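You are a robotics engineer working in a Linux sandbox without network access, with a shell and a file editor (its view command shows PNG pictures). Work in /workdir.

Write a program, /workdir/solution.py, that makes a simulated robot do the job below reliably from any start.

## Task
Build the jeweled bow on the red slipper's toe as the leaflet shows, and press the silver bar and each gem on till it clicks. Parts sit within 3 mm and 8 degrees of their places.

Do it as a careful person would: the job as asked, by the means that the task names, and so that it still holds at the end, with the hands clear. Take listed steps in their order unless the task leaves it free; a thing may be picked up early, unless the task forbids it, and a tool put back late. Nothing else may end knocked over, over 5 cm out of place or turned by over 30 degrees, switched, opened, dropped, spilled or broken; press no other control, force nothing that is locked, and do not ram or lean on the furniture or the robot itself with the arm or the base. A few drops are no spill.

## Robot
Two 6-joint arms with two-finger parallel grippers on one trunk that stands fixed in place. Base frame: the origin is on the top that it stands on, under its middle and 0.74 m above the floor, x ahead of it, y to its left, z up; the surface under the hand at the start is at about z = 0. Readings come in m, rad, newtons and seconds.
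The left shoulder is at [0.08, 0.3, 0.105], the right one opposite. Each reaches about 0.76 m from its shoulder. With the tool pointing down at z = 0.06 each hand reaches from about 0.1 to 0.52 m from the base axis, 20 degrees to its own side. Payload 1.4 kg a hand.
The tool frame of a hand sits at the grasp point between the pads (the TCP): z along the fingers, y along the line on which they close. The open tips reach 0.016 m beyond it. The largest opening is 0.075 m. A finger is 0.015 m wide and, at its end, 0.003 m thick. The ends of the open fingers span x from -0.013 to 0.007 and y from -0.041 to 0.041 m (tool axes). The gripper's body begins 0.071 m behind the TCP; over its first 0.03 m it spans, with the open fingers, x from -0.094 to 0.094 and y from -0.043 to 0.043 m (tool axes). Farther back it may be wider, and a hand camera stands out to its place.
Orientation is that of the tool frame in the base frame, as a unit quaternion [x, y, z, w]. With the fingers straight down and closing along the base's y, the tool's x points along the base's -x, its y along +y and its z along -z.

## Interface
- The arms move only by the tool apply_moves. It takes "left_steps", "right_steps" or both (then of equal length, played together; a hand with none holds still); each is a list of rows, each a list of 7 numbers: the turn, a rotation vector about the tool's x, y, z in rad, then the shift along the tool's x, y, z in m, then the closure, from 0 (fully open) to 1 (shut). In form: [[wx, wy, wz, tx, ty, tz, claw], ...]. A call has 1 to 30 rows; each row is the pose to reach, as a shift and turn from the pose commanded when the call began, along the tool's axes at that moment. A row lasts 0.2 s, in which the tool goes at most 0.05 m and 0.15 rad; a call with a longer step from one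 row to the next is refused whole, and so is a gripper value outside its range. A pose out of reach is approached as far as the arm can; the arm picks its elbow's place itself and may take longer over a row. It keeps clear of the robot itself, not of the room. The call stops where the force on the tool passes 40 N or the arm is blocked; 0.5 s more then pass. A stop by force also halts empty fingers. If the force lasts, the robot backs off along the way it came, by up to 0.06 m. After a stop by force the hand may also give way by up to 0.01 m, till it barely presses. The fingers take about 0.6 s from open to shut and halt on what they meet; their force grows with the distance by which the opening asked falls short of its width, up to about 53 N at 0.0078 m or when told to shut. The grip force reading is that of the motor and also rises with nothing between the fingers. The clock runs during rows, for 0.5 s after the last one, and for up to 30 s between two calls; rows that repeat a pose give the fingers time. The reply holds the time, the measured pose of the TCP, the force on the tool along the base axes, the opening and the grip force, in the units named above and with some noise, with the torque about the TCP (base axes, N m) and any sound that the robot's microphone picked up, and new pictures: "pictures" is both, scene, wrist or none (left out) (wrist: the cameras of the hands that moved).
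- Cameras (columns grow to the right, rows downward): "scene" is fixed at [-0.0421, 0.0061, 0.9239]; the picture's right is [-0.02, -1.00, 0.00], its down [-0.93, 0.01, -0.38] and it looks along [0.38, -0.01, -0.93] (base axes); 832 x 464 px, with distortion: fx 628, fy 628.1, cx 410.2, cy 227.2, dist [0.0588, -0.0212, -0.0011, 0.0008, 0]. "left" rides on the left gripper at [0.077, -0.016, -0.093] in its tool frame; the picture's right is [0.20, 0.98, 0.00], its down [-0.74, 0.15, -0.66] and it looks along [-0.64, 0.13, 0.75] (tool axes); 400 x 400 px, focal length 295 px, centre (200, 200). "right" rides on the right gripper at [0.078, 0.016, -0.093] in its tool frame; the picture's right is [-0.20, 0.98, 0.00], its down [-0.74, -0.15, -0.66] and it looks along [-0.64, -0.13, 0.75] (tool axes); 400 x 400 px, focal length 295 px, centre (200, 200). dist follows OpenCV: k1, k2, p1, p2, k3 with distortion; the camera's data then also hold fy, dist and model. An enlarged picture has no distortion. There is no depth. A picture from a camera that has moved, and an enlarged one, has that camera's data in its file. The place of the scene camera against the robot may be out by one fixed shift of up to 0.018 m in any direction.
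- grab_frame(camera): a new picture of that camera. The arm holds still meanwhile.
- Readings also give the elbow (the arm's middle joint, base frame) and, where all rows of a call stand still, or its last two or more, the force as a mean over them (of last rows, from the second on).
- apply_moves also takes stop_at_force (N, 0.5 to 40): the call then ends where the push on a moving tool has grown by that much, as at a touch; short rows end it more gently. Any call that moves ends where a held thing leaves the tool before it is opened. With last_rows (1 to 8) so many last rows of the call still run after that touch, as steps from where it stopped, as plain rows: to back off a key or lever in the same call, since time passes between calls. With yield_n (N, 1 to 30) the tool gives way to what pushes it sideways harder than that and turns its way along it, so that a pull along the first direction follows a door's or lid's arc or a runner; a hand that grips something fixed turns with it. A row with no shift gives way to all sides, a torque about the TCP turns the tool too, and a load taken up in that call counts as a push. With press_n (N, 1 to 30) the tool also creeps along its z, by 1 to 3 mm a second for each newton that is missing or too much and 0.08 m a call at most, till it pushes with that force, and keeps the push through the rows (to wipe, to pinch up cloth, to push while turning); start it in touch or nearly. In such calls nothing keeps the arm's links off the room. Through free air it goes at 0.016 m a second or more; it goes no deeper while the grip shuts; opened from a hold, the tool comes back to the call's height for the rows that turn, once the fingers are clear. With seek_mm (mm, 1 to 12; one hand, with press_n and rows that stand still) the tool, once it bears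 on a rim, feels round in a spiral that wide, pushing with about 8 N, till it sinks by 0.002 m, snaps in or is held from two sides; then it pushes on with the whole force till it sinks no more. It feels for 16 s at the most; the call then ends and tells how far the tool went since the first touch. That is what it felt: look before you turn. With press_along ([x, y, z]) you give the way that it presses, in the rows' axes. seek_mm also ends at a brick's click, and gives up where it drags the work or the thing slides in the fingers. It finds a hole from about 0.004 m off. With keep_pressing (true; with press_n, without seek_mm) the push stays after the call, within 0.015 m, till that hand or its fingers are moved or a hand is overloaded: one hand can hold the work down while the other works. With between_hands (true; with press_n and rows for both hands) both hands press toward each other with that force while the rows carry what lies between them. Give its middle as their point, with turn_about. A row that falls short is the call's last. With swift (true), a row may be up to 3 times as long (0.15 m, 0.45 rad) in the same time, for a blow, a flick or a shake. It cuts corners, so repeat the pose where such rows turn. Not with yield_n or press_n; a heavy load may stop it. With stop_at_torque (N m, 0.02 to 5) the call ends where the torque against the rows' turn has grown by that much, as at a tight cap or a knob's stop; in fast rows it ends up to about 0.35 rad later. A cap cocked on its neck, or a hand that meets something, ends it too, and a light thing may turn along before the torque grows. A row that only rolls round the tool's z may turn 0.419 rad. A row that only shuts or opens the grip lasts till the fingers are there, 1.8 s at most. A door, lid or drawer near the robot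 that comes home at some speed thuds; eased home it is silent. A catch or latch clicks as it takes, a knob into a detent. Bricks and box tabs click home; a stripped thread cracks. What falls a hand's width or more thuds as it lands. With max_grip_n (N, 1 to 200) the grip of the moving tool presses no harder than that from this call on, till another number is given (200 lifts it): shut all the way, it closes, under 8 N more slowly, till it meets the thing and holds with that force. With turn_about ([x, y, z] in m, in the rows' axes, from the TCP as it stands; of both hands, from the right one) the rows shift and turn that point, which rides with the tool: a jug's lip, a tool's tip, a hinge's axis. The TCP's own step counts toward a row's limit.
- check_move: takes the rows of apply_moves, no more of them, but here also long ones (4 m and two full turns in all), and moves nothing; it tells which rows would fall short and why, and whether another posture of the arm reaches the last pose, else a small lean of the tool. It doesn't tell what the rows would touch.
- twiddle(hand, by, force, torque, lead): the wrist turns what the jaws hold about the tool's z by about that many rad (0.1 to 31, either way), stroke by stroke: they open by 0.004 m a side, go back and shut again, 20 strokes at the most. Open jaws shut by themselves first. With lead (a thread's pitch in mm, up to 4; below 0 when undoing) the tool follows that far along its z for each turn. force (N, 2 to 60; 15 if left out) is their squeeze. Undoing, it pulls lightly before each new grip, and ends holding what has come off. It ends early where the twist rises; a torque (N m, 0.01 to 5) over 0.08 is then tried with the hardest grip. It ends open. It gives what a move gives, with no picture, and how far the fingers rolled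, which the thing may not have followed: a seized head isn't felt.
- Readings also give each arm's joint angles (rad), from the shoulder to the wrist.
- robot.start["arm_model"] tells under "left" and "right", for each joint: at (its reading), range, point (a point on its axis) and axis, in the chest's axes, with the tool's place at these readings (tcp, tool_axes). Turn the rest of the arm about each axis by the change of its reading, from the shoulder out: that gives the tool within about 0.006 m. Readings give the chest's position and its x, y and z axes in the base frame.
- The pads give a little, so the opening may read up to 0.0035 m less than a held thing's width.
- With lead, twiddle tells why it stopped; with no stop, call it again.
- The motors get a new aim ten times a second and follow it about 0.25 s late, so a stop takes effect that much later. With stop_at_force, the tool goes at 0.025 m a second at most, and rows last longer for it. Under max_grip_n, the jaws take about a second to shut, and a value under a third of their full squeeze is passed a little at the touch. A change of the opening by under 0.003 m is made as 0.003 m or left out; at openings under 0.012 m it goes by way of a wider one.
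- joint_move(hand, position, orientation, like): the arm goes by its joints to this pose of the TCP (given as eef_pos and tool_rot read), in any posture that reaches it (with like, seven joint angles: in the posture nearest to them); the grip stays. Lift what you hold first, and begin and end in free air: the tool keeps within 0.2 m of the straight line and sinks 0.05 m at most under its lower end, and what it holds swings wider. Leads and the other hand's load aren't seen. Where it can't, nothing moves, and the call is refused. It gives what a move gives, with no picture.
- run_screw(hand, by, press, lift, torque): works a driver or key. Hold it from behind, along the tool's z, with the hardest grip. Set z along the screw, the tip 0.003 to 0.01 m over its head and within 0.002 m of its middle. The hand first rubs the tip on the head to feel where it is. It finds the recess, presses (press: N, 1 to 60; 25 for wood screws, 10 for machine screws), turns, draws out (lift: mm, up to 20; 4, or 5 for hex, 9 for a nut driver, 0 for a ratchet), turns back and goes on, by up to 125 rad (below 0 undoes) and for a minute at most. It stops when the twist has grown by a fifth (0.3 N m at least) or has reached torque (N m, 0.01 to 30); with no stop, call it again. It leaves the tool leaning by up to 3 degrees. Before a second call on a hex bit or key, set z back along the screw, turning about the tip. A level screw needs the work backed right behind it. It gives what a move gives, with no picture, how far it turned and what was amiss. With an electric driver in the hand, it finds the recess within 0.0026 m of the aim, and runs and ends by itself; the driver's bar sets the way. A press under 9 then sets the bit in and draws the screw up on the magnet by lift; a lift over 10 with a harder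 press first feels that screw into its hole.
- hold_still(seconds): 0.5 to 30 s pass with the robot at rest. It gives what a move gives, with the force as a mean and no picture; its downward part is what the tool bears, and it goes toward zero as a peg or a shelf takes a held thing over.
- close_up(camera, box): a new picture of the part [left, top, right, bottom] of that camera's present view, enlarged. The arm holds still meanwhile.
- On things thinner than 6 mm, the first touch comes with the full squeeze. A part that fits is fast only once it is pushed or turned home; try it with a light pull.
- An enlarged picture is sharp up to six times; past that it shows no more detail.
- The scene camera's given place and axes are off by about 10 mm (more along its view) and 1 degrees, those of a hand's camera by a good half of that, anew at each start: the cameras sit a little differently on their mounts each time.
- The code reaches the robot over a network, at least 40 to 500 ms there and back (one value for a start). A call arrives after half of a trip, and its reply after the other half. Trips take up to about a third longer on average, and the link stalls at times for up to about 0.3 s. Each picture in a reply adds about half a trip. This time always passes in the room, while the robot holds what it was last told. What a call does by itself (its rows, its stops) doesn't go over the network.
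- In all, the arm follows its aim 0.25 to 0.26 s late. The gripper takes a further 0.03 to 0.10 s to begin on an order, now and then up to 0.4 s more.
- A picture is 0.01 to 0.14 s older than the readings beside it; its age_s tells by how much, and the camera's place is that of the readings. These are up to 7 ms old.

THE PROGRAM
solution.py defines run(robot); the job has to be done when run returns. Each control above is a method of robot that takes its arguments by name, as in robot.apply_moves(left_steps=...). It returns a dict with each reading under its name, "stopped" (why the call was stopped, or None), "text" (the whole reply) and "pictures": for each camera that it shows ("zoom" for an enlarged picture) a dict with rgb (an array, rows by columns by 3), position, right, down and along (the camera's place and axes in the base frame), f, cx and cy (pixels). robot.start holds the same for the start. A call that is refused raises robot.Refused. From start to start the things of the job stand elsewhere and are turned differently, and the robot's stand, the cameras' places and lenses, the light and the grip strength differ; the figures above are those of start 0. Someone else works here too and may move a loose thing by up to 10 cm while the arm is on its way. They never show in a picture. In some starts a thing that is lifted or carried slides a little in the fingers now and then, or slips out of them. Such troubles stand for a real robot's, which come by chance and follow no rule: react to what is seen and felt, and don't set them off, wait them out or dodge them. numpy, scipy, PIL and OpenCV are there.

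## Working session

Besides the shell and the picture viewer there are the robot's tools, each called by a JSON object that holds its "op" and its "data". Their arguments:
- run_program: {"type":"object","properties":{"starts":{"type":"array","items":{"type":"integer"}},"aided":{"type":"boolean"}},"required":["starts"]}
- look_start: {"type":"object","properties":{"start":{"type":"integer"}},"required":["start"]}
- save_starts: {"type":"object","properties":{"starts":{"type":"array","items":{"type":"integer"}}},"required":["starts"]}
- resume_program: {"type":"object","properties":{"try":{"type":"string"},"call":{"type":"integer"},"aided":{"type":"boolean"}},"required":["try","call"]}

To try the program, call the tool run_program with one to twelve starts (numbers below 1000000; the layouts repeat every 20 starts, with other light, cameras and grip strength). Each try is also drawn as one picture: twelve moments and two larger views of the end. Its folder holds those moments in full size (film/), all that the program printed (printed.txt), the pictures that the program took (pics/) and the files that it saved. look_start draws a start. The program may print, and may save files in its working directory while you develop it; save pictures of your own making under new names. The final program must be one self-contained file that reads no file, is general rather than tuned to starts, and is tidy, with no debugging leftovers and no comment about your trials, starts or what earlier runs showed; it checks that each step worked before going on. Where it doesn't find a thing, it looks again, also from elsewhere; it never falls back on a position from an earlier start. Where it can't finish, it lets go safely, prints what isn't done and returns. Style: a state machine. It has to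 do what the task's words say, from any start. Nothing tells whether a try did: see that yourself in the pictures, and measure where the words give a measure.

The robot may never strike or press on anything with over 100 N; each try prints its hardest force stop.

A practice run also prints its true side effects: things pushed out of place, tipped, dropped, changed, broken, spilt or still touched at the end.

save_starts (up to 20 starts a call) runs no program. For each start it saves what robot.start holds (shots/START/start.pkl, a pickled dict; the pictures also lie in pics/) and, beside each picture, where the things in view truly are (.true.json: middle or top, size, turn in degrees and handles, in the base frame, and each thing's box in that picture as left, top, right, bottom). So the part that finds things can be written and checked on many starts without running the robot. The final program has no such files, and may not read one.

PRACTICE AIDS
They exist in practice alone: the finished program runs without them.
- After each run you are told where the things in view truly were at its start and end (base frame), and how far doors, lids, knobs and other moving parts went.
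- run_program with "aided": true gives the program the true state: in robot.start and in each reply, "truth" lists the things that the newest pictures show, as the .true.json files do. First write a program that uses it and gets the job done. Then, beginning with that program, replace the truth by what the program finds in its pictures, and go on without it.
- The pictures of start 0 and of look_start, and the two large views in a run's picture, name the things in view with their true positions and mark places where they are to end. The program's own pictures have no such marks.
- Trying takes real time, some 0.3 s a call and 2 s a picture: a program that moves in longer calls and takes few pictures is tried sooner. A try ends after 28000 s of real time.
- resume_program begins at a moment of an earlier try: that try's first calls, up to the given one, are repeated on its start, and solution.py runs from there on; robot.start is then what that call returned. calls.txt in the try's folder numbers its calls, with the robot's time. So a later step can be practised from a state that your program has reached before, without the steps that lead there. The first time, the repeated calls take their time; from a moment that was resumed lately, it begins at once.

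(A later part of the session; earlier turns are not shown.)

```bash
cd /workdir && cat src/h_see.py
```

```text
# ---------------------------------------------------------------- measuring the parts

def colouring(view, paint):
    """For each pixel, how strongly it has the paint's colour: plainly from 1 on."""
    r, g, b = np.moveaxis(view.features(1.0)[..., :3], 2, 0)
    return {"red": (r - np.maximum(g, b)) / 0.33, "green": (g - np.maximum(r, b)) / 0.14,
            "blue": (b - np.maximum(r, g)) / 0.12, "gold": (g - b) / 0.27 * (np.abs(r - g - 0.11) < 0.11)}[paint]


def cover(view, scene, grow):
    """The pixels that these things, in the camera's frame, cover when grown by some metres."""
    mask = np.zeros(view.rgb.shape[:2], np.uint8)
    for shape, T in scene:
        for corners in shape.corners:
            C = carry(T, corners)
            pairs = (C[:, None] + np.linspace(0, 1, 9)[:, None, None, None] * (C - C[:, None])).reshape(-1, 3)
            C = C if C[:, 2].min() > 0.02 else pairs[pairs[:, 2] > 0.02]
            if len(C):
                uv = view.project(C)[:, None] + COMPASS[::4] * (view.f * grow / C[:, 2, None, None])
                hull = cv2.convexHull(np.clip(uv, -2e4, 2e4).reshape(-1, 2).astype(np.int32))
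                cv2.fillConvexPoly(mask, hull, 1)
    return mask > 0


def strangers(view, T, world, paint, without=(), grow=0.003):
    """The pixels of a colour that no known thing explains; the board's frame is at T."""
    explained = cover(view, [(SLIPPER, T @ world.plate)] * (paint == "red"), grow)
    for thing in sorted(world.things, key=lambda t: t.seated):
        if thing.T is not None and thing not in without:
            if thing.kind.paint == paint:
                explained |= cover(view, [(thing.shape, T @ thing.T)], grow)
            elif thing.seated:
                explained &= ~cover(view, [(thing.shape, T @ thing.T)], 0)
    drawings = [(LEAFLET, T @ world.leaflet @ flat(0.014, y, 0.02)) for y in (-0.2, 0, 0.2)]
    return (colouring(view, paint) > 1) & ~explained & ~cover(view, drawings, 0)


def patches(mask):
    count, labels = cv2.connectedComponents(cv2.morphologyEx(mask.astype(np.uint8), cv2.MORPH_OPEN,
                                                             np.ones((2, 2), np.uint8)))
    found = np.argwhere(labels)
    order = labels[tuple(found.T)]
    return [found[order == k, ::-1].astype(float) for k in range(1, count)]


def spot(view, T, world, kind, without=(), anywhere=False, hand=()):
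    """Poses in which things of a kind seem to lie, but for the known ones; the likeliest first. Unless
    they may be anywhere, the slipper is passed over."""
    if kind is BAR:
        return spot_bar(view, T, world, without, hand)
    ground, stack = ([(shape, T @ P) for shape, P in scene] for scene in (world.fixed(), world.stack()))
    found = []
    for uv in patches(strangers(view, T, world, kind.paint, without)):
        ray = view.rays(uv.mean(0))
        low, high = (cast(scene, ray[None])[0][0] for scene in (ground, stack))
        down = -(ray @ T[:3, 2])
        if np.isfinite(low) and down > 0.05:
            depth = min(low, high) - 0.006 / down
            X = carry(inv(T), ray * depth)
            size = len(uv) * (depth / view.f) ** 2 / kind.area
            ahead, aside, _ = carry(inv(world.leaflet), X)
            within = abs(X[0]) < 0.32 and abs(X[1]) < 0.5 and (ahead < 0.002 or abs(aside) > 0.23)
            if (0.25 if kind.gem else 0.13) < size < 3 and within and (anywhere or low < high):
                found.append((abs(np.log(size)) + (high < low), frame(None, X - kind.shape.middle)))
    return [P for _, P in sorted(found, key=lambda item: item[0])]


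def spot_bar(view, T, world, without, hand):
    """Level poses in which the bar fits what is colourless but not plain; the likeliest first."""
    xs, ys, near = (np.arange(-r, r + MM, 2 * MM) for r in (0.26, 0.44, 0.06))
    spots = grid(xs, ys, [0.02]).reshape(len(xs), len(ys), 3)
    X = carry(T, spots)
    uv = view.project(X)
    known = cover(view, [(shape, T @ P) for shape, P in world.scene(without)[2:]] + list(hand), 0.004)
    clear = view.holds(uv, 2) & (X[..., 2] > 0.05) & (X[..., 2] < view.f * 2 * MM) & (sample(np.float32(known), uv) == 0)
    features = sample(view.features(0.7), uv)
    plain = cv2.medianBlur(np.uint8(np.clip(features[..., 3] - 4, 0, 2.8) * 90), 31) / 90 + 4
    edges = np.hypot(*np.gradient(features[..., 3])) / 0.08 + np.abs(features[..., 3] - plain) / 0.5
    sign = np.float32(np.minimum(edges, 1) * (np.ptp(features[..., :3], axis=2) < 0.1) * clear)
    yaws, scores = np.arange(0, 180, 5) * DEG, []
    for yaw in yaws:
        gap = BAR.shape.distance(grid(near, near, [0.0048]) @ rot(UP * yaw)).reshape(len(near), -1)
        inside, around = gap < 0.001, (gap > 0.004) & (gap < 0.01)
        scores.append(cv2.filter2D(sign, -1, inside / inside.sum() - around / around.sum()))
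    score, yaw, found = np.max(scores, 0), yaws[np.argmax(scores, 0)], []
    while len(found) < 3 and score.max() > 0.3:
        best = np.unravel_index(score.argmax(), score.shape)
        found.append(frame(rot(UP * yaw[best]), spots[best] - UP * 0.004))
        score[np.linalg.norm(spots - spots[best], axis=2) < 0.04] = 0
    return found


class Blot:
    """The colour of a flat part in a picture, in which the board's frame is at T. Each pixel votes for or
    against the part being there, and less so where glare or something else may hide it."""

    def __init__(self, view, T, world, thing, hand):
        self.view, self.T, self.shape = view, T, thing.shape
        X, own, self.size = carry(T, thing.middle()), np.zeros(view.rgb.shape[:2], np.uint8), 300
        for uv in patches(strangers(view, T, world, thing.kind.paint, [thing], 0.0015) & ~cover(view, hand, 0)):
            if np.linalg.norm(uv - view.project(X), axis=1).min() < 0.06 * view.f / X[2]:
                own[tuple(uv[:, ::-1].astype(int).T)] = 1
                self.size = max(self.size, len(uv))
        votes = np.clip((colouring(view, thing.kind.paint) - 0.6) / 0.4, -1, 1)
        votes = np.where(votes > 0, votes * cv2.dilate(own, np.ones((3, 3))), votes * (view.rgb.max(2) < 250))
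        votes *= np.where(cover(view, [(shape, T @ P) for shape, P in world.stack()], 0) & (votes < 0), 0.6, 1)
        votes = np.float32(votes * ~cover(view, hand, 0.001))
        self.votes = {n: cv2.resize(votes, None, fx=1 / n, fy=1 / n, interpolation=cv2.INTER_AREA) for n in (1, 2, 4)}

    def count(self, poses, coarse):
        """The votes that the part gathers in each pose."""
        C, votes = self.T @ poses, self.votes[coarse]
        pieces = [self.view.project(X @ C[:, :3, :3].transpose(0, 2, 1) + C[:, None, :3, 3]) for X in self.shape.corners]
        pieces = [np.int32(np.clip((uv + 0.5) / coarse - 0.5, -999, 999) * 16) for uv in pieces]
        counts = []
        for outlines in zip(*pieces):
            mask = np.zeros_like(votes)
            for uv in outlines:
                cv2.fillConvexPoly(mask, cv2.convexHull(uv), 1, shift=4)
            counts.append(np.sum(mask * votes))
        return np.array(counts) * coarse ** 2


def match(blots, poses, coarse=1):
    """How well a flat part covers its colour in each pose: about 1 at best."""
    return np.sum([blot.count(poses, coarse) for blot in blots], 0) / sum(blot.size for blot in blots)


def part_pose(thing, blots):
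    """The pose, at any tilt, in which a flat part covers its colour best in these pictures, and how well.
    It is found by many climbs from random poses."""
    rng, middle = np.random.default_rng(0), thing.shape.middle
    toward = unit(inv(blots[-1].T)[:3, 3] - thing.middle())
    R = Rotation.from_quat(rng.standard_normal((4000, 4))).as_matrix()
    X = thing.middle() + rng.normal(0, 0.008, (4000, 3)) + np.outer(rng.normal(0, 0.015, 4000), toward)
    R[:200], X[0] = thing.T[:3, :3], thing.middle()
    score = match(blots, frames(R, X - R @ middle), 4)
    for climbers, trials, coarse, strides in ((100, 15, 4, (16, 14, 12, 10, 8, 6)), (12, 40, 2, (8, 6, 5, 4, 3, 3)),
                                              (1, 80, 1, (4, 3, 2, 2, 1, 1, 0.5))):
        best = np.argsort(-score)[:climbers]
        R, X = R[best], X[best]
        for stride in strides:
            x = rng.normal(0, stride, (climbers, trials, 7)) * np.linspace(0, 1, trials)[:, None]
            R = rot(x[..., :3].reshape(-1, 3) * DEG) @ np.repeat(R, trials, 0)
            X = (X[:, None] + (0.4 * x[..., 3:6] + x[..., 6:] * toward) * MM).reshape(-1, 3)
            score = match(blots, frames(R, X - R @ middle), coarse)
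            best = score.reshape(climbers, trials).argmax(1) + trials * np.arange(climbers)
            R, X, score = R[best], X[best], score[best]
    R = R[0] if R[0, 2, 2] > 0 else R[0] * [1, -1, -1]
    return frame(R, X[0] - R @ middle), score[0]


class Sight:
    """A gem's patch `uv` in a picture, in which the board's frame is at T: how far it reaches in each
    direction, and points on the edges between its facets with their normals."""

    def __init__(self, view, T, uv, scale):
        self.view, self.T, self.scale, self.reach = view, T, scale, (uv @ COMPASS.T).max(0)
        inside = cv2.fillConvexPoly(np.zeros(view.rgb.shape[:2], np.uint8), cv2.convexHull(uv.astype(np.int32)), 1)
        inside = cv2.distanceTransform(inside, cv2.DIST_L2, 3) > 0.6 * scale
        dy, dx = np.gradient(view.features(0.16 * scale)[..., 3])
        grain = np.median(np.hypot(dx, dy)[inside]) + 1e-5
        edges = cv2.Canny(*(np.int16(np.clip(20 * d / grain, -2e4, 2e4)) for d in (dx, dy)), 80, 140, L2gradient=True)
        rows, columns = np.nonzero((edges > 0) & inside)
        some = np.random.default_rng(0).permutation(len(rows))[:120]
        self.points = np.c_[columns, rows][some].astype(float)
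        self.normals = unit(np.c_[dx[rows, columns], dy[rows, columns]][some])

    def outline_misses(self, shape, middle, turns):
        """For each turn of the shape about its middle: the shift in mm that fits it best to the patch,
        and how far off it is then. Facets that are seen aslant lose their colour."""
        corners_of = np.abs(shape.planes[:, :3] @ shape.points.T + shape.planes[:, 3:]) < 1e-6
        shown = (unit(inv(self.T)[:3, 3] - middle) @ turns @ shape.planes[:, :3].T > 0.28) @ corners_of
        uv = self.view.project(carry(self.T, middle + (shape.points - shape.middle) @ turns.transpose(0, 2, 1)))
        misses = (self.reach - (uv @ COMPASS.T - 1e3 * ~shown[..., None]).max(1)) / self.scale
        free = np.c_[COMPASS, np.ones(len(COMPASS))]
        shifts = misses @ np.linalg.pinv(free).T
        return shifts[:, :2], np.log1p(((misses - shifts @ free.T) / 0.35) ** 2).mean(1)

    def facet_misses(self, shape, middle, turns, shifts):
        """For each turn and shift, the share of the edges in the picture that the shape lacks."""
        ends = self.view.project(carry(self.T, middle + np.einsum("tij,eaj->teai", turns, shape.ends - shape.middle)))
        facing = np.einsum("ti,efi->tef", unit(inv(self.T)[:3, 3] - middle) @ turns, shape.faces).min(2) > 0
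        run = (ends[:, :, 1] - ends[:, :, 0]) / self.scale
        along, half = unit(run), np.linalg.norm(run, axis=2)[..., None] / 2
        centre, points = ends.mean(2) / self.scale + shifts[:, None], self.points.T / self.scale
        aside, beyond = (np.abs(d @ points - np.sum(d * centre, 2)[..., None]) for d in (along[..., ::-1] * [1, -1], along))
        gaps = aside ** 2 + np.maximum(beyond - half, 0) ** 2 + (1.2 * along @ self.normals.T) ** 2
        gaps = np.where(facing[..., None], gaps, 9).min(1)
        return np.sum(gaps / (gaps + 0.35 ** 2), 1) / (len(self.points) + 10)


def gem_sight(view, T, world, gem):
    """The sight of a gem that lies near its supposed place, or None."""
    X = carry(T, gem.middle())
    scale = MM * view.f / X[2]
    mask = strangers(view, T, world, gem.kind.paint, [gem], grow=0.001).astype(np.uint8)
    disc = lambda mm: cv2.getStructuringElement(cv2.MORPH_ELLIPSE, (2 * int(mm * scale / 2) + 1,) * 2)
    mask = cv2.morphologyEx(cv2.morphologyEx(mask, cv2.MORPH_OPEN, disc(0.5)), cv2.MORPH_CLOSE, disc(3))
    area = gem.kind.area * (scale / MM) ** 2
    found = [uv for uv in patches(mask) if 0.5 < len(uv) / area < 1.9 and view.holds(uv, 2).all()]
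    if found:
        return Sight(view, T, min(found, key=lambda uv: np.linalg.norm(uv.mean(0) - view.project(X))), scale)


def gem_turns(kind):
    """Ways in which a gem may be turned, their tilts in degrees, and how unlikely each is to last."""
    period, facets = 360 / kind.turns, np.arange(0, 90, 10) if kind is RED_GEM else [0, 15]
    angles = [grid([0], [0, 180], np.arange(0, period, 2.5)), grid(np.arange(0, 360, 3), [90], [period / 2 % 45])]
    angles += [grid(np.linspace(0, 360, int(44 * np.sin(t * DEG)) + 1, endpoint=False), [t], facets)
               for t in np.arange(7.5, 180, 7.5)]
    unlikely = 0.1 * np.repeat(np.arange(len(angles)) > 1, [len(a) for a in angles])
    angles = np.vstack(angles)
    return Rotation.from_euler("ZYZ", angles, degrees=True).as_matrix(), angles[:, 1], unlikely


def gem_pose(world, gem, sights):
    """The pose that fits the sights of a gem best, how badly (about 0.3 for a good fit), and by how much
    it leads any other tilt."""
    shape, middle, scene = gem.shape, gem.middle(), world.scene([gem])
    turns, tilts, cost = gem_turns(gem.kind)
    for _ in range(2):
        shifts, misses = zip(*(sight.outline_misses(shape, middle, turns) for sight in sights))
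        rough = cost + 0.6 * np.mean(misses, 0)
        keep = np.concatenate([np.flatnonzero(tilts == t)[np.argsort(rough[tilts == t])[:12 if t % 90 else 30]]
                               for t in np.unique(tilts)])
        turns, tilts, cost, shifts = turns[keep], tilts[keep], cost[keep], np.array(shifts)[:, keep]
        total = rough[keep] + np.mean([s.facet_misses(shape, middle, turns, d) for s, d in zip(sights, shifts)], 0)
        best = total.argmin()
        X = middle + (shape.points - shape.middle) @ turns[best].T
        foot = X[X[:, 2] < X[:, 2].min() + 0.0012].mean(0)
        rows, pulls = [0.2 * UP], [0.2 * (world.floor(foot, middle[2] + 0.012, scene)[0] - X[:, 2].min())]
        for sight, shift in zip(sights, shifts[:, best]):
            X = carry(sight.T, middle)
            rows += list(np.c_[np.eye(2), -X[:2] / X[2]] @ sight.T[:3, :3])
            pulls += list(shift * MM)
        middle = middle + np.linalg.lstsq(np.array(rows), np.array(pulls), rcond=None)[0]
    lead = total[np.abs(tilts - tilts[best]) > 25].min() - total[best]
    return frame(turns[best], middle - turns[best] @ shape.middle), total[best], lead


def rest_on_floor(world, gem):
    """Sets a gem that lies flat on one of its faces exactly on the floor; tells whether it does."""
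    X = carry(gem.T, gem.shape.points)
    floor = world.floor(X[X[:, 2] < X[:, 2].min() + 0.0012], X[:, 2].max(), world.scene([gem]))
    gap = X[:, 2].min() - floor.max()
    level = abs(wrap(tilt_of(gem.T), np.pi / 2)) < 2 * DEG and abs(gap) < 0.0022
    if level or -0.003 < gap < 0:
        gem.T = shifted(gem.T, -UP * gap)
    return level


def about(point, turn, shift, axes=np.eye(4)):
    """A prior whose turns are about `point` and whose directions are those of `axes`, both given
    in the frame of the thing."""
    return adjoint(frame(axes[:3, :3], point)) @ spread(turn, shift)


def framed(arm, view, thing):
    """An enlarged picture of a thing."""
    T = inv(arm.mount) @ arm.grip if thing is arm.held else inv(arm.camera()) @ thing.T
    return arm.close_up(view, carry(T, thing.shape.points), 2.2 if thing.kind.gem else 1.25)


def see_thing(arm, near, thing, turn, shift):
    """Measures a thing that lies about where it is thought to; the errors allowed are along the
    board's axes. Returns the fit, in the board's frame."""
    camera = arm.camera()
    prior = about(thing.shape.middle, turn, shift, inv(thing.T))
    fit = measure([near], inv(camera) @ thing.T, prior, [(thing.shape, np.eye(4))], arm.around([thing]))
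    fit.T = camera @ fit.T
    return fit


def hunt_bar(arm, view, bar):
    """The pose, level or tilted, in which the bar's outline matches the picture best."""
    fits, middle = [], frame(None, bar.shape.middle)
    for T in [bar.T] + spot_bar(view, inv(arm.camera()), arm.world, [bar], arm.hand()):
        for tilt in np.array([(0, 0, 0), (22, 0, 0), (-22, 0, 0), (0, 22, 0), (0, -22, 0)]) * DEG:
            bar.T = T @ middle @ frame(rot(tilt), UP * 0.01 * tilt.any()) @ inv(middle)
            fits.append(see_thing(arm, view, bar, (9, 9, 7), 6))
            if fits[-1].merit > 0.8:
                return fits[-1].T
    return max(fits, key=lambda fit: fit.merit).T


def hunt_part(arm, view, thing):
    """The pose in which a coloured flat part matches this picture and those before, unless it has moved."""
    T = inv(arm.camera())
    spots = spot(view, T, arm.world, thing.kind, [thing], True)
    if spots and not (thing.sights and thing.plain):
        thing.T = shifted(thing.T, carry(spots[0], thing.shape.middle) - thing.middle())
    thing.sights = thing.sights[-2:] + [Blot(view, T, arm.world, thing, arm.hand())]
    pose, score = part_pose(thing, thing.sights)
    if score < 0.7 and len(thing.sights) > 1:
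        alone = part_pose(thing, thing.sights[-1:])
        if alone[1] > score + 0.25:
            pose, thing.sights = alone[0], thing.sights[-1:]
    return pose


def see_part(arm, view, thing):
    """Measures a loose flat part wherever it lies in the picture; tells whether it was found."""
    near, before = framed(arm, view, thing), thing.T
    if thing.level:
        fit = see_thing(arm, near, thing, (0.1, 0.1, 2), (2, 2, 0.1))
        if fit.merit > 0.6:
            thing.T, thing.plain = fit.T, True
            thing.level = arm.world.support(thing)[1]
            return True
    thing.T = (hunt_bar if thing.kind is BAR else hunt_part)(arm, view, thing)
    near = near if apart(before, thing.T)[0] < 0.008 else framed(arm, view, thing)
    fits = [Fit(thing.T), see_thing(arm, near, thing, 4, 2)]
    height, steady = arm.world.support(thing)
    if steady and tilt_of(fits[1].T) < 12 * DEG:
        thing.T = flat(*fits[1].T[:2, 3], height, yaw_of(fits[1].T))
        fits.append(see_thing(arm, near, thing, (0.1, 0.1, 2), (3, 3, 0.1)))
    merits = [fit.merit for fit in fits]
    if thing.kind is not BAR:
        merits = match(thing.sights, np.array([fit.T for fit in fits])) - 0.15
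    best = np.argmax(merits + np.array([0, 0.05, 0.1][:len(fits)]))
    thing.T, thing.level, thing.plain = fits[best].T, best == 2 and fits[2].merit > 0.45, merits[best] > 0.6
    return merits[best] > 0.45


def hidden(arm, thing):
    """The share of a thing that other things hide from the hand's camera."""
    X = carry(thing.T, thing.shape.points)
    X = carry(inv(arm.camera()), X[X[:, 2] > X[:, 2].min() + 0.002])
    return (cast(arm.around([thing]), unit(X))[0] < np.linalg.norm(X, axis=1) - 0.002).mean()


def see_gem(arm, view, gem):
    """Measures a loose gem wherever it lies in the picture; tells whether it was found. On the insole it
    runs into its mirror image, so only its place is taken."""
    world, T = arm.world, inv(arm.camera())
    moves = [carry(P, gem.shape.middle) - gem.middle() for P in spot(view, T, world, gem.kind, [gem], True)]
    if not moves:
        return False
    move = min(moves, key=np.linalg.norm)
    if not gem.sights or np.linalg.norm(move[:2]) > 0.006:
        gem.guess(shifted(gem.T, move))
    if world.in_slipper(gem):
        gem.T = flat(*(gem.middle() - gem.shape.middle))
        return True
    near, miss = framed(arm, view, gem), np.inf
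    sight = None if gem.sure and hidden(arm, gem) else gem_sight(near, T, world, gem)
    if sight:
        gem.sights = gem.sights[-1:] + [sight]
        gem.T, miss, lead = gem_pose(world, gem, gem.sights)
        if miss > 0.6 and len(gem.sights) > 1:
            alone = gem_pose(world, gem, [sight])
            if alone[1] < miss - 0.15:
                gem.sights, (gem.T, miss, lead) = [sight], alone
        gem.plain = miss < 0.6 and lead > 0.15
    gem.level = rest_on_floor(world, gem)
    tip, sink = (0.1, 0.1) if gem.level else (3, 0.7)
    fit = see_thing(arm, near, gem, (tip, tip, 3), (1, 1, sink))
    if fit.share > 0.55:
        gem.T = fit.T
    return fit.share > 0.55 or miss < 0.8


def see_held(arm, near, turn, shift):
    """Measures how the held thing sits in the hand; the errors allowed are along the tool's axes."""
    thing, T = arm.held, inv(arm.mount) @ arm.grip
    prior = about(carry(inv(arm.grip), [0, 0, TIP - 0.003]), turn, shift, inv(arm.grip))
    if thing.kind.turns > 4:
        prior = np.c_[prior, [0, 0, 8 * DEG, 0, 0, 0]]
    fit = measure([near], T, prior, [(thing.shape, np.eye(4))], arm.around()[:-1])
    fit.T = arm.mount @ fit.T
    return fit


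def crown(world):
    """The uppermost things on the slipper that are fast to one another."""
    seated = [t for t in world.things if t.seated]
    return [t for t in seated if t.kind.clicks] or seated[-1:]


def see_stack(arm, near, top, turn, shift):
    """Measures where the slipper stands by these things on it. Returns the plate's fit."""
    world, camera = arm.world, arm.camera()
    parts = [(t.shape, inv(world.plate) @ t.T) for t in top] or [(SLIPPER, np.eye(4))]
    others = [(shape, T) for shape, T in arm.around(top) if top or shape is not SLIPPER]
    droop, edge = 7 * any(t.kind is RIBBON for t in top), frame(None, (-0.0108, 0, 0))
    T = inv(camera) @ world.plate @ edge @ step([0, -droop * DEG, 0, 0, 0, 0]) @ inv(edge)
    fit = measure([near], T, about(edge[:3, 3], (0.1, 0.1 + droop / 2, turn), (shift, shift, 0.1)), parts, others)
    plate = camera @ fit.T
    fit.T = flat(*carry(plate, UP * 0.0025)[:2], world.plate[2, 3], yaw_of(plate))
    return fit
```

```bash
cd /workdir && cat src/i_plan.py
```

```text
# ---------------------------------------------------------------- choosing grasps and places

DOWN = np.diag([-1.0, 1.0, -1.0])


def pointing(yaw, lean=0.0, swing=0.0):
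    """The tool turned from straight down; a lean above 0 lowers the side without the camera."""
    return rot(UP * yaw) @ DOWN @ rot([0, lean, 0]) @ rot([swing, 0, 0])


class Grasp:
    """The tool's pose in a thing's frame, the thing's width there, the gap to each open finger,
    how much is against this grasp, and whether the thing can be seated with it."""

    def __init__(self, R, tip, width, gap, cost, seats):
        self.T = frame(R, np.array(tip) * MM - R[:, 2] * TIP)
        self.width, self.opening, self.cost, self.seats = width * MM, (width + 2 * gap) * MM, cost, seats


def from_above(x, yaws, width, low, leans, cost=0.0, y=0.0, seats=True):
    """Grasps by two opposite sides, with the fingertips `low` above the underside."""
    return [Grasp(pointing(yaw * DEG, lean * DEG), (x, y, low + 4.5 * np.sin(abs(lean) * DEG)), width, gap,
                  cost + min((lean / 12) ** 2, 20 if seats else 3) + (gap < 5), seats)
            for yaw, lean, gap in grid(yaws, leans, [5, 3])]


def gem_grasps(kind):
    yaws = np.arange(0, 360, 90) if kind is RED_GEM else np.arange(15, 360, 30)
    width = 2 * kind.shape.high[0] / MM * (1 if kind is RED_GEM else 0.966)
    found = from_above(0, yaws, width, 4.8, [0, -10, 10, -20, 20, -30, 30])
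    for yaw, lean, deep, height in grid(yaws, np.arange(40, 321, 10), [3.5, 2.2], [5, 7.5]):
        R = pointing(yaw * DEG, lean * DEG)
        found.append(Grasp(R, UP * height + R[:, 2] * deep, width, 4, 0.5 * (deep < 3) + (height > 5), False))
    for yaw, turn in grid(np.arange(0, 360, 15), [90, -90]):
        R = rot(UP * yaw * DEG) @ rot([turn * DEG, 0, 0])
        found.append(Grasp(R, UP * 6.25 + R[:, 2] * 3.5, 12.5, 3, 2, False))
    return found


def rescue_grasps(kind, width):
    """Grasps for a flat part that lies awkwardly: aslant by its edges, or by its two faces."""
    shape, leans, thickness = kind.shape, [0, -15, 15, -30, 30, -45, 45, -60], kind.shape.high[2] / MM
    places = {RIBBON: [(4, 0, 0, width), (-28, 19.3, -28, 20), (-28, -19.3, 28, 20)],
              BAR: [(0, y, 90, width) for y in (0, -28, 28)]}.get(kind, [(0, 0, 90, width)])
    found = [grasp for x, y, yaw, across in places
             for grasp in from_above(x, [yaw, yaw + 180], across, 0, leans, 5 + abs(y) / 15, y, False)]
    for yaw in np.arange(0, 360, 20) * DEG:
        way, tips = rot(UP * yaw)[:, 0], grid(np.arange(-48, 49, 8), np.arange(-56, 57, 8), [4.8])
        inside = lambda back, aside: shape.distance((tips - back * way + aside * np.cross(UP, way)) * MM) < MM / 100
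        for x, y, _ in tips[inside(0, 0) & inside(6, 3) & inside(6, -3) & ~inside(13, 0)]:
            found += [Grasp(np.c_[np.cross(side, way), side, way], (x, y, thickness / 2), thickness, 6,
                            6 + np.hypot(x, y) / 15, False) for side in (UP, -UP)]
    X = edge_points(shape, 0.004)
    return [grasp for grasp in found if all(part.distance(carry(inv(grasp.T @ P), X)).min() > 0
                                            for part, P in hand_parts(grasp.width + 0.002))]


@lru_cache(None)
def grasps(kind):
    if kind.gem:
        return gem_grasps(kind)
    if kind is RIBBON:
        return from_above(5, [0], 34, 0.8, [0, -10, 10, -20]) + rescue_grasps(kind, 34)
    width = {LARGE_BOW: 26, SMALL_BOW: 24, BAR: 20}[kind]
    return (from_above(0, [90, -90], width, 0.8, [0, -10, 10, -20, 20])
            + from_above(0, [90, -90], width, 2.3, [0, -10, 10, -30, 30], cost=4) + rescue_grasps(kind, width))


def hand_gaps(arm, poses, openings, without):
    """How near the hand alone comes to anything at each pose."""
    finger = np.broadcast_to(FINGER_POINTS, (len(poses),) + FINGER_POINTS.shape).copy()
    finger[..., 1] += np.reshape(openings, (-1, 1)) / 2
    body = np.vstack([PALM_POINTS, carry(arm.mount, [0, 0, -0.012])])
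    X = np.concatenate([finger, finger * [1, -1, 1], np.broadcast_to(body, (len(poses),) + body.shape)], 1)
    radius = np.r_[FINGER_MARGIN, FINGER_MARGIN, [0.008] * len(PALM_POINTS), 0.025]
    return arm.world.clearance(X @ poses[:, :3, :3].transpose(0, 2, 1) + poses[:, None, :3, 3], radius, without)


def backed(poses, distance):
    """Poses drawn back by the steepest way that runs along the fingers' pads."""
    across = poses[..., :3, 1]
    return shifted(poses, distance * unit(UP - across[..., 2:] * across))


def strain(arm, poses, rise):
    """What it costs the arm to be at these poses and above them; inf if it cannot. A stretched arm is unsteady."""
    q = arm.joints(poses)
    room = np.minimum(arm.room(q), arm.room(arm.joints(backed(poses, rise))))
    return np.where(room > 0.035, 12 * np.maximum(0.16 - room, 0) + (np.maximum(0.8 - q[:, 2], 0) / 0.1) ** 2, np.inf)


def reachable(arm, T, opening, rise, without):
    """Whether the whole arm is free, or at most grazes something, at T and on the way up from there."""
    path = [arm.joints(backed(T, h)) for h in (0, rise / 2, rise)]
    return min(arm.room(q) for q in path) > 0.02 and arm.clearance(path, opening, without).min() > -0.002


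def picks(arm, thing):
    """The grasps by which the arm can take the thing where it lies, with their costs."""
    options = [g for g in grasps(thing.kind) if (thing.T @ g.T)[2, 2] < -np.cos(47 * DEG)]
    if not options:
        return []
    poses = thing.T @ np.array([g.T for g in options])
    cost = strain(arm, poses, HOVER) + [g.cost for g in options] + 4 * poses[:, 2, 1] ** 2
    for side, T in thing.tried:
        alike = (np.linalg.norm(poses[:, :3, 3] - T[:3, 3], axis=1) < 0.01) & (side == arm.side)
        cost += 3 * alike * (np.sum(poses[:, :3, :3] * T[:3, :3], (1, 2)) > 2.9)
    keep = np.flatnonzero(np.isfinite(cost))
    if not len(keep):
        return []
    poses, openings = poses[keep], [options[k].opening for k in keep]
    low, high = (hand_gaps(arm, backed(poses, h), openings, [thing]) for h in (0, 0.004))
    cost = cost[keep] + np.maximum(0.004 - high, 0) / 0.001 + (low < 0.0004) * (12 - low / 0.0001)
    return [(c, options[k]) for c, k, gap in zip(cost, keep, np.minimum(low, high)) if gap > -0.002]


def seatings(arm, kind, grasp, seat, thing):
    """The cost of seating a thing so grasped, and the turn in which it is best seated."""
    turns = kind.symmetries
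    if turns.shape[0] > 4:
        turns = np.concatenate([turns, turns @ flat(0, 0, 0, np.pi / len(turns))])
    poses = seat @ turns @ grasp.T
    cost = strain(arm, poses, kind.depth + 0.015) + (6 if kind.turns > 4 else 2) * kind.gem * poses[:, 1, 1] ** 2
    for k in np.flatnonzero(np.isfinite(cost)):
        q = arm.bearing(arm.joints(poses[k]), inv(grasp.T)[:3, 3], -max(kind.pushes, default=0) * UP)
        gaps = hand_gaps(arm, lifted(poses[[k, k]], [0, 0.002]), [grasp.width, grasp.width + 0.006], [thing])
        cost[k] += 20 * max(-arm.room(q), 0) + (np.inf if gaps.min() < 0 else max(0.0038 - gaps[1], 0) / 0.0005)
    for k in np.argsort(cost)[:6]:
        if np.isfinite(cost[k]) and reachable(arm, poses[k], grasp.width + 0.008, kind.depth + 0.015, [thing]):
            return cost[k], turns[k]
    return np.inf, None


class Plan:
    """Which arm takes a thing how, and the turn in which it is seated or else the pose in which it
    is set down for another grasp."""

    def __init__(self, cost, arm, grasp, turn=None, rest=None):
        self.cost, self.arm, self.grasp, self.turn, self.rest = cost, arm, grasp, turn, rest


def free_spots(world, thing):
    """Level places with room around them on the pad, board or table."""
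    size = 0.017 if thing.kind.gem else np.abs(thing.shape.points[:, :2]).max() * 0.8
    spots = grid(np.arange(-0.17, 0.11, 0.02), np.arange(-0.375, 0.3, 0.02), [0])
    spots[:, 2] = world.floor(spots)
    rim = spots[:, None] + np.c_[COMPASS[::3], np.zeros(12)] * size
    level = np.ptp(np.c_[world.floor(rim.reshape(-1, 3)).reshape(rim.shape[:2]), spots[:, 2]], axis=1) < 0.001
    others = world.stack() + world.loose([thing]) + [(HOLDERS, np.eye(4))]
    room = np.min([shape.distance(carry(inv(T), spots + UP * 0.008)) for shape, T in others], 0)
    good = level & (room > min(size + 0.025, 0.064))
    return spots[good], room[good]


def work_left(kind, tilt):
    """What it is likely to cost to go on with a thing that is let go at this tilt."""
    if not kind.gem:
        return np.where(tilt < 55 * DEG, 3 * (tilt > 3 * DEG) + tilt / (8 * DEG), np.inf)
    return np.interp(tilt / DEG, [0, 5, 20, 32, 40, 68, 80, 95, 115, 150, 180],
                     [0, 0, 2, 8, 40, 40, 21, 20, 26, 38, 40])


def plan_shift(world, arms, thing, options, finishers):
    """Plans to set the thing down where, and as upright as, it is easier to take for seating."""
    spots, room = free_spots(world, thing)
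    reach = np.array([np.linalg.norm((spots - arm.foot())[:, :2], axis=1) for arm in finishers])
    unhandy = (np.abs(reach - 0.29).min(0) / 0.07) ** 2 + 2 * (spots[:, 2] < 0.014) + 40 * np.maximum(0.09 - room, 0)
    swings = [0] if thing.kind.gem else [0, -45, 45]
    turns = np.array([frame(pointing(*a)) for a in grid(np.arange(0, 360, 15), np.arange(-40, 36, 5), swings) * DEG])
    plans = []
    for arm in arms:
        if not options[arm]:
            continue
        far = np.linalg.norm((spots - arm.foot())[:, :2], axis=1)
        cost = unhandy + (np.maximum(far - 0.38, 0) / 0.03) ** 2 + (np.maximum(0.22 - far, 0) / 0.02) ** 2
        for k in np.argsort(cost)[:7:3]:
            inward = unit((finishers[reach[:, k].argmin()].foot() - spots[k]) * [1, 1, 0])
            for price, grasp in options[arm][:None if thing.kind.gem else 40]:
                poses = turns @ inv(grasp.T)
                total = work_left(thing.kind, np.arccos(np.clip(poses[:, 2, 2], -1, 1))) + price + cost[k]
                total += 1.5 * (np.hypot(*poses[:, :2, 2].T) - poses[:, :3, 2] @ inward) * (poses[:, 2, 2] < 0.55)
                X = (thing.shape.points - thing.shape.middle) @ poses[:, :3, :3].transpose(0, 2, 1)
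                poses[:, :3, 3] = (spots[k] + np.outer(0.001 - X[..., 2].min(1), UP)
                                   - poses[:, :3, :3] @ thing.shape.middle)
                total += strain(arm, poses @ grasp.T, HOVER) + 3 * (1 + turns[:, 2, 2]) - 100 * X[..., 2].min(1)
                plans += [Plan(total[i], arm, grasp, rest=poses[i]) for i in np.argsort(total)[:24]
                          if np.isfinite(total[i])]
    plans.sort(key=lambda plan: plan.cost)
    for first in range(0, len(plans), 200):
        some = plans[first:first + 200]
        poses = np.array([plan.rest @ plan.grasp.T for plan in some])
        for plan, T, gap in zip(some, poses, hand_gaps(arms[0], poses, [p.grasp.opening for p in some], [thing])):
            arm, grasp = plan.arm, plan.grasp
            if (gap > 0.0005 and reachable(arm, T, grasp.opening, HOVER, [thing])
                    and (arm.held or reachable(arm, thing.T @ grasp.T, grasp.opening, HOVER, [thing]))):
                return plan
    raise Trouble(f"no hand can take the {thing.kind.name} where it lies")


def plan_move(world, arms, thing, seat):
    """Plans to take the thing and seat it, or else to shift it."""
    kind, best = thing.kind, None
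    options = {arm: sorted(((cost + (not arm.ready), grasp) for cost, grasp in picks(arm, thing)),
                           key=lambda item: item[0]) for arm in arms}
    for arm in arms:
        for cost, grasp in options[arm]:
            if grasp.seats and thing.level and cost < (best.cost if best else 9):
                more, turn = seatings(arm, kind, grasp, seat, thing)
                if (cost + more < (best.cost if best else 9)
                        and reachable(arm, thing.T @ grasp.T, grasp.opening, HOVER, [thing])):
                    best = Plan(cost + more, arm, grasp, turn)
    if best:
        return best
    plain = [g for g in grasps(kind) if g.seats and g.cost < 5][::2][:14]
    finishers = [arm for arm in arms if any(np.isfinite(seatings(arm, kind, g, seat, thing)[0]) for g in plain)]
    if not finishers:
        raise Trouble(f"no hand reaches the seat of the {kind.name}")
    return plan_shift(world, arms, thing, options, finishers)


def vantage(arm, X, distance, unlike=None, thing=None):
    """A pose from which the hand's camera sees the point X ahead of its fingers: steeply, or aslant
    if a thing lies there in the open; from another side than the direction `unlike`. Returns it with its
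    cost, or None."""
    angles = grid(np.arange(0, 360, 20), np.arange(-50, 31, 10), [-20, 0, 20]) * DEG
    R = np.array([pointing(*a) for a in angles])
    ray = arm.mount[:3, :3] @ unit([0, -0.33, 1])
    poses = np.array([frame(r, X - r @ (arm.mount[:3, 3] + ray * distance)) for r in R])
    sight, q = R @ ray, arm.joints(poses)
    slant = np.arccos(-sight[:, 2])
    best_slant, leeway = (0, 0.5) if not thing else (0, 0.1) if arm.world.in_slipper(thing) else (0.62, 0.15)
    cost = (strain(arm, poses, 0) + ((slant - best_slant) / leeway) ** 2 + (angles[:, 2] != 0)
            + 0.5 * np.nan_to_num(np.abs(q - arm.q).sum(1)))
    if thing and not thing.kind.gem:
        cost += 25 * np.maximum(0.55 - np.abs(sight @ thing.T[:3, 2]), 0)
    if unlike is not None:
        cost += 25 * np.maximum(0.85 - np.arccos(np.clip(sight @ unlike, -1, 1)), 0)
    halo, best = X + np.c_[COMPASS[::4] * 0.008, np.full(9, -0.003)], (np.inf, None)
    for k in np.argsort(cost)[:150]:
        if cost[k] >= best[0]:
            break
        if thing:
            T = inv(poses[k] @ arm.mount)
            C = np.vstack([carry(T, halo), carry(T, X) + np.c_[COMPASS[::4], np.zeros(9)] * 0.013])
            depth, paint = cast([(shape, T @ P) for shape, P in arm.world.scene([thing])], unit(C))
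            cost[k] += 1.5 * np.sum(depth[:9] < np.linalg.norm(C[:9], axis=1))
            cost[k] += 2 * np.isin(paint[9:], [PAINT[thing.kind.paint], PAINT["other"]]).sum()
        if cost[k] < best[0] and arm.clearance([q[k]], max(arm.width, 0.05))[0] > 0.014:
            best = cost[k], poses[k]
    return best if np.isfinite(best[0]) else None


def tamping(arm, thing, seat):
    """A pose in which the shut fingertips rest on the middle of a thing in its seat, and the point of
    the tool that touches it."""
    top = carry(seat, [0, 0, thing.shape.high[2] if thing.kind.gem else 0.0055])
    angles = grid(np.arange(0, 360, 15), [0, -8, 8, -16, 16]) * DEG
    tips = np.c_[-np.sign(angles[:, 1]) * 0.0045, 0 * angles[:, 1], 0 * angles[:, 1] + TIP]
    poses = np.array([frame(pointing(*a), top - pointing(*a) @ tip) for a, tip in zip(angles, tips)])
    cost = strain(arm, poses, 0.02) + 30 * np.abs(angles[:, 1]) + np.nan_to_num(np.abs(arm.joints(poses) - arm.q).sum(1))
    cost += np.maximum(0.004 - hand_gaps(arm, lifted(poses, 0.002), np.zeros(len(poses)), [thing]), 0) / 0.0005
    for k in np.argsort(cost)[:12]:
        if np.isfinite(cost[k]) and reachable(arm, lifted(poses[k], 0.002), 0, 0.02, [thing]):
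            return poses[k], tips[k]
    raise Trouble(f"the fingertips do not reach the {thing.kind.name}")
```

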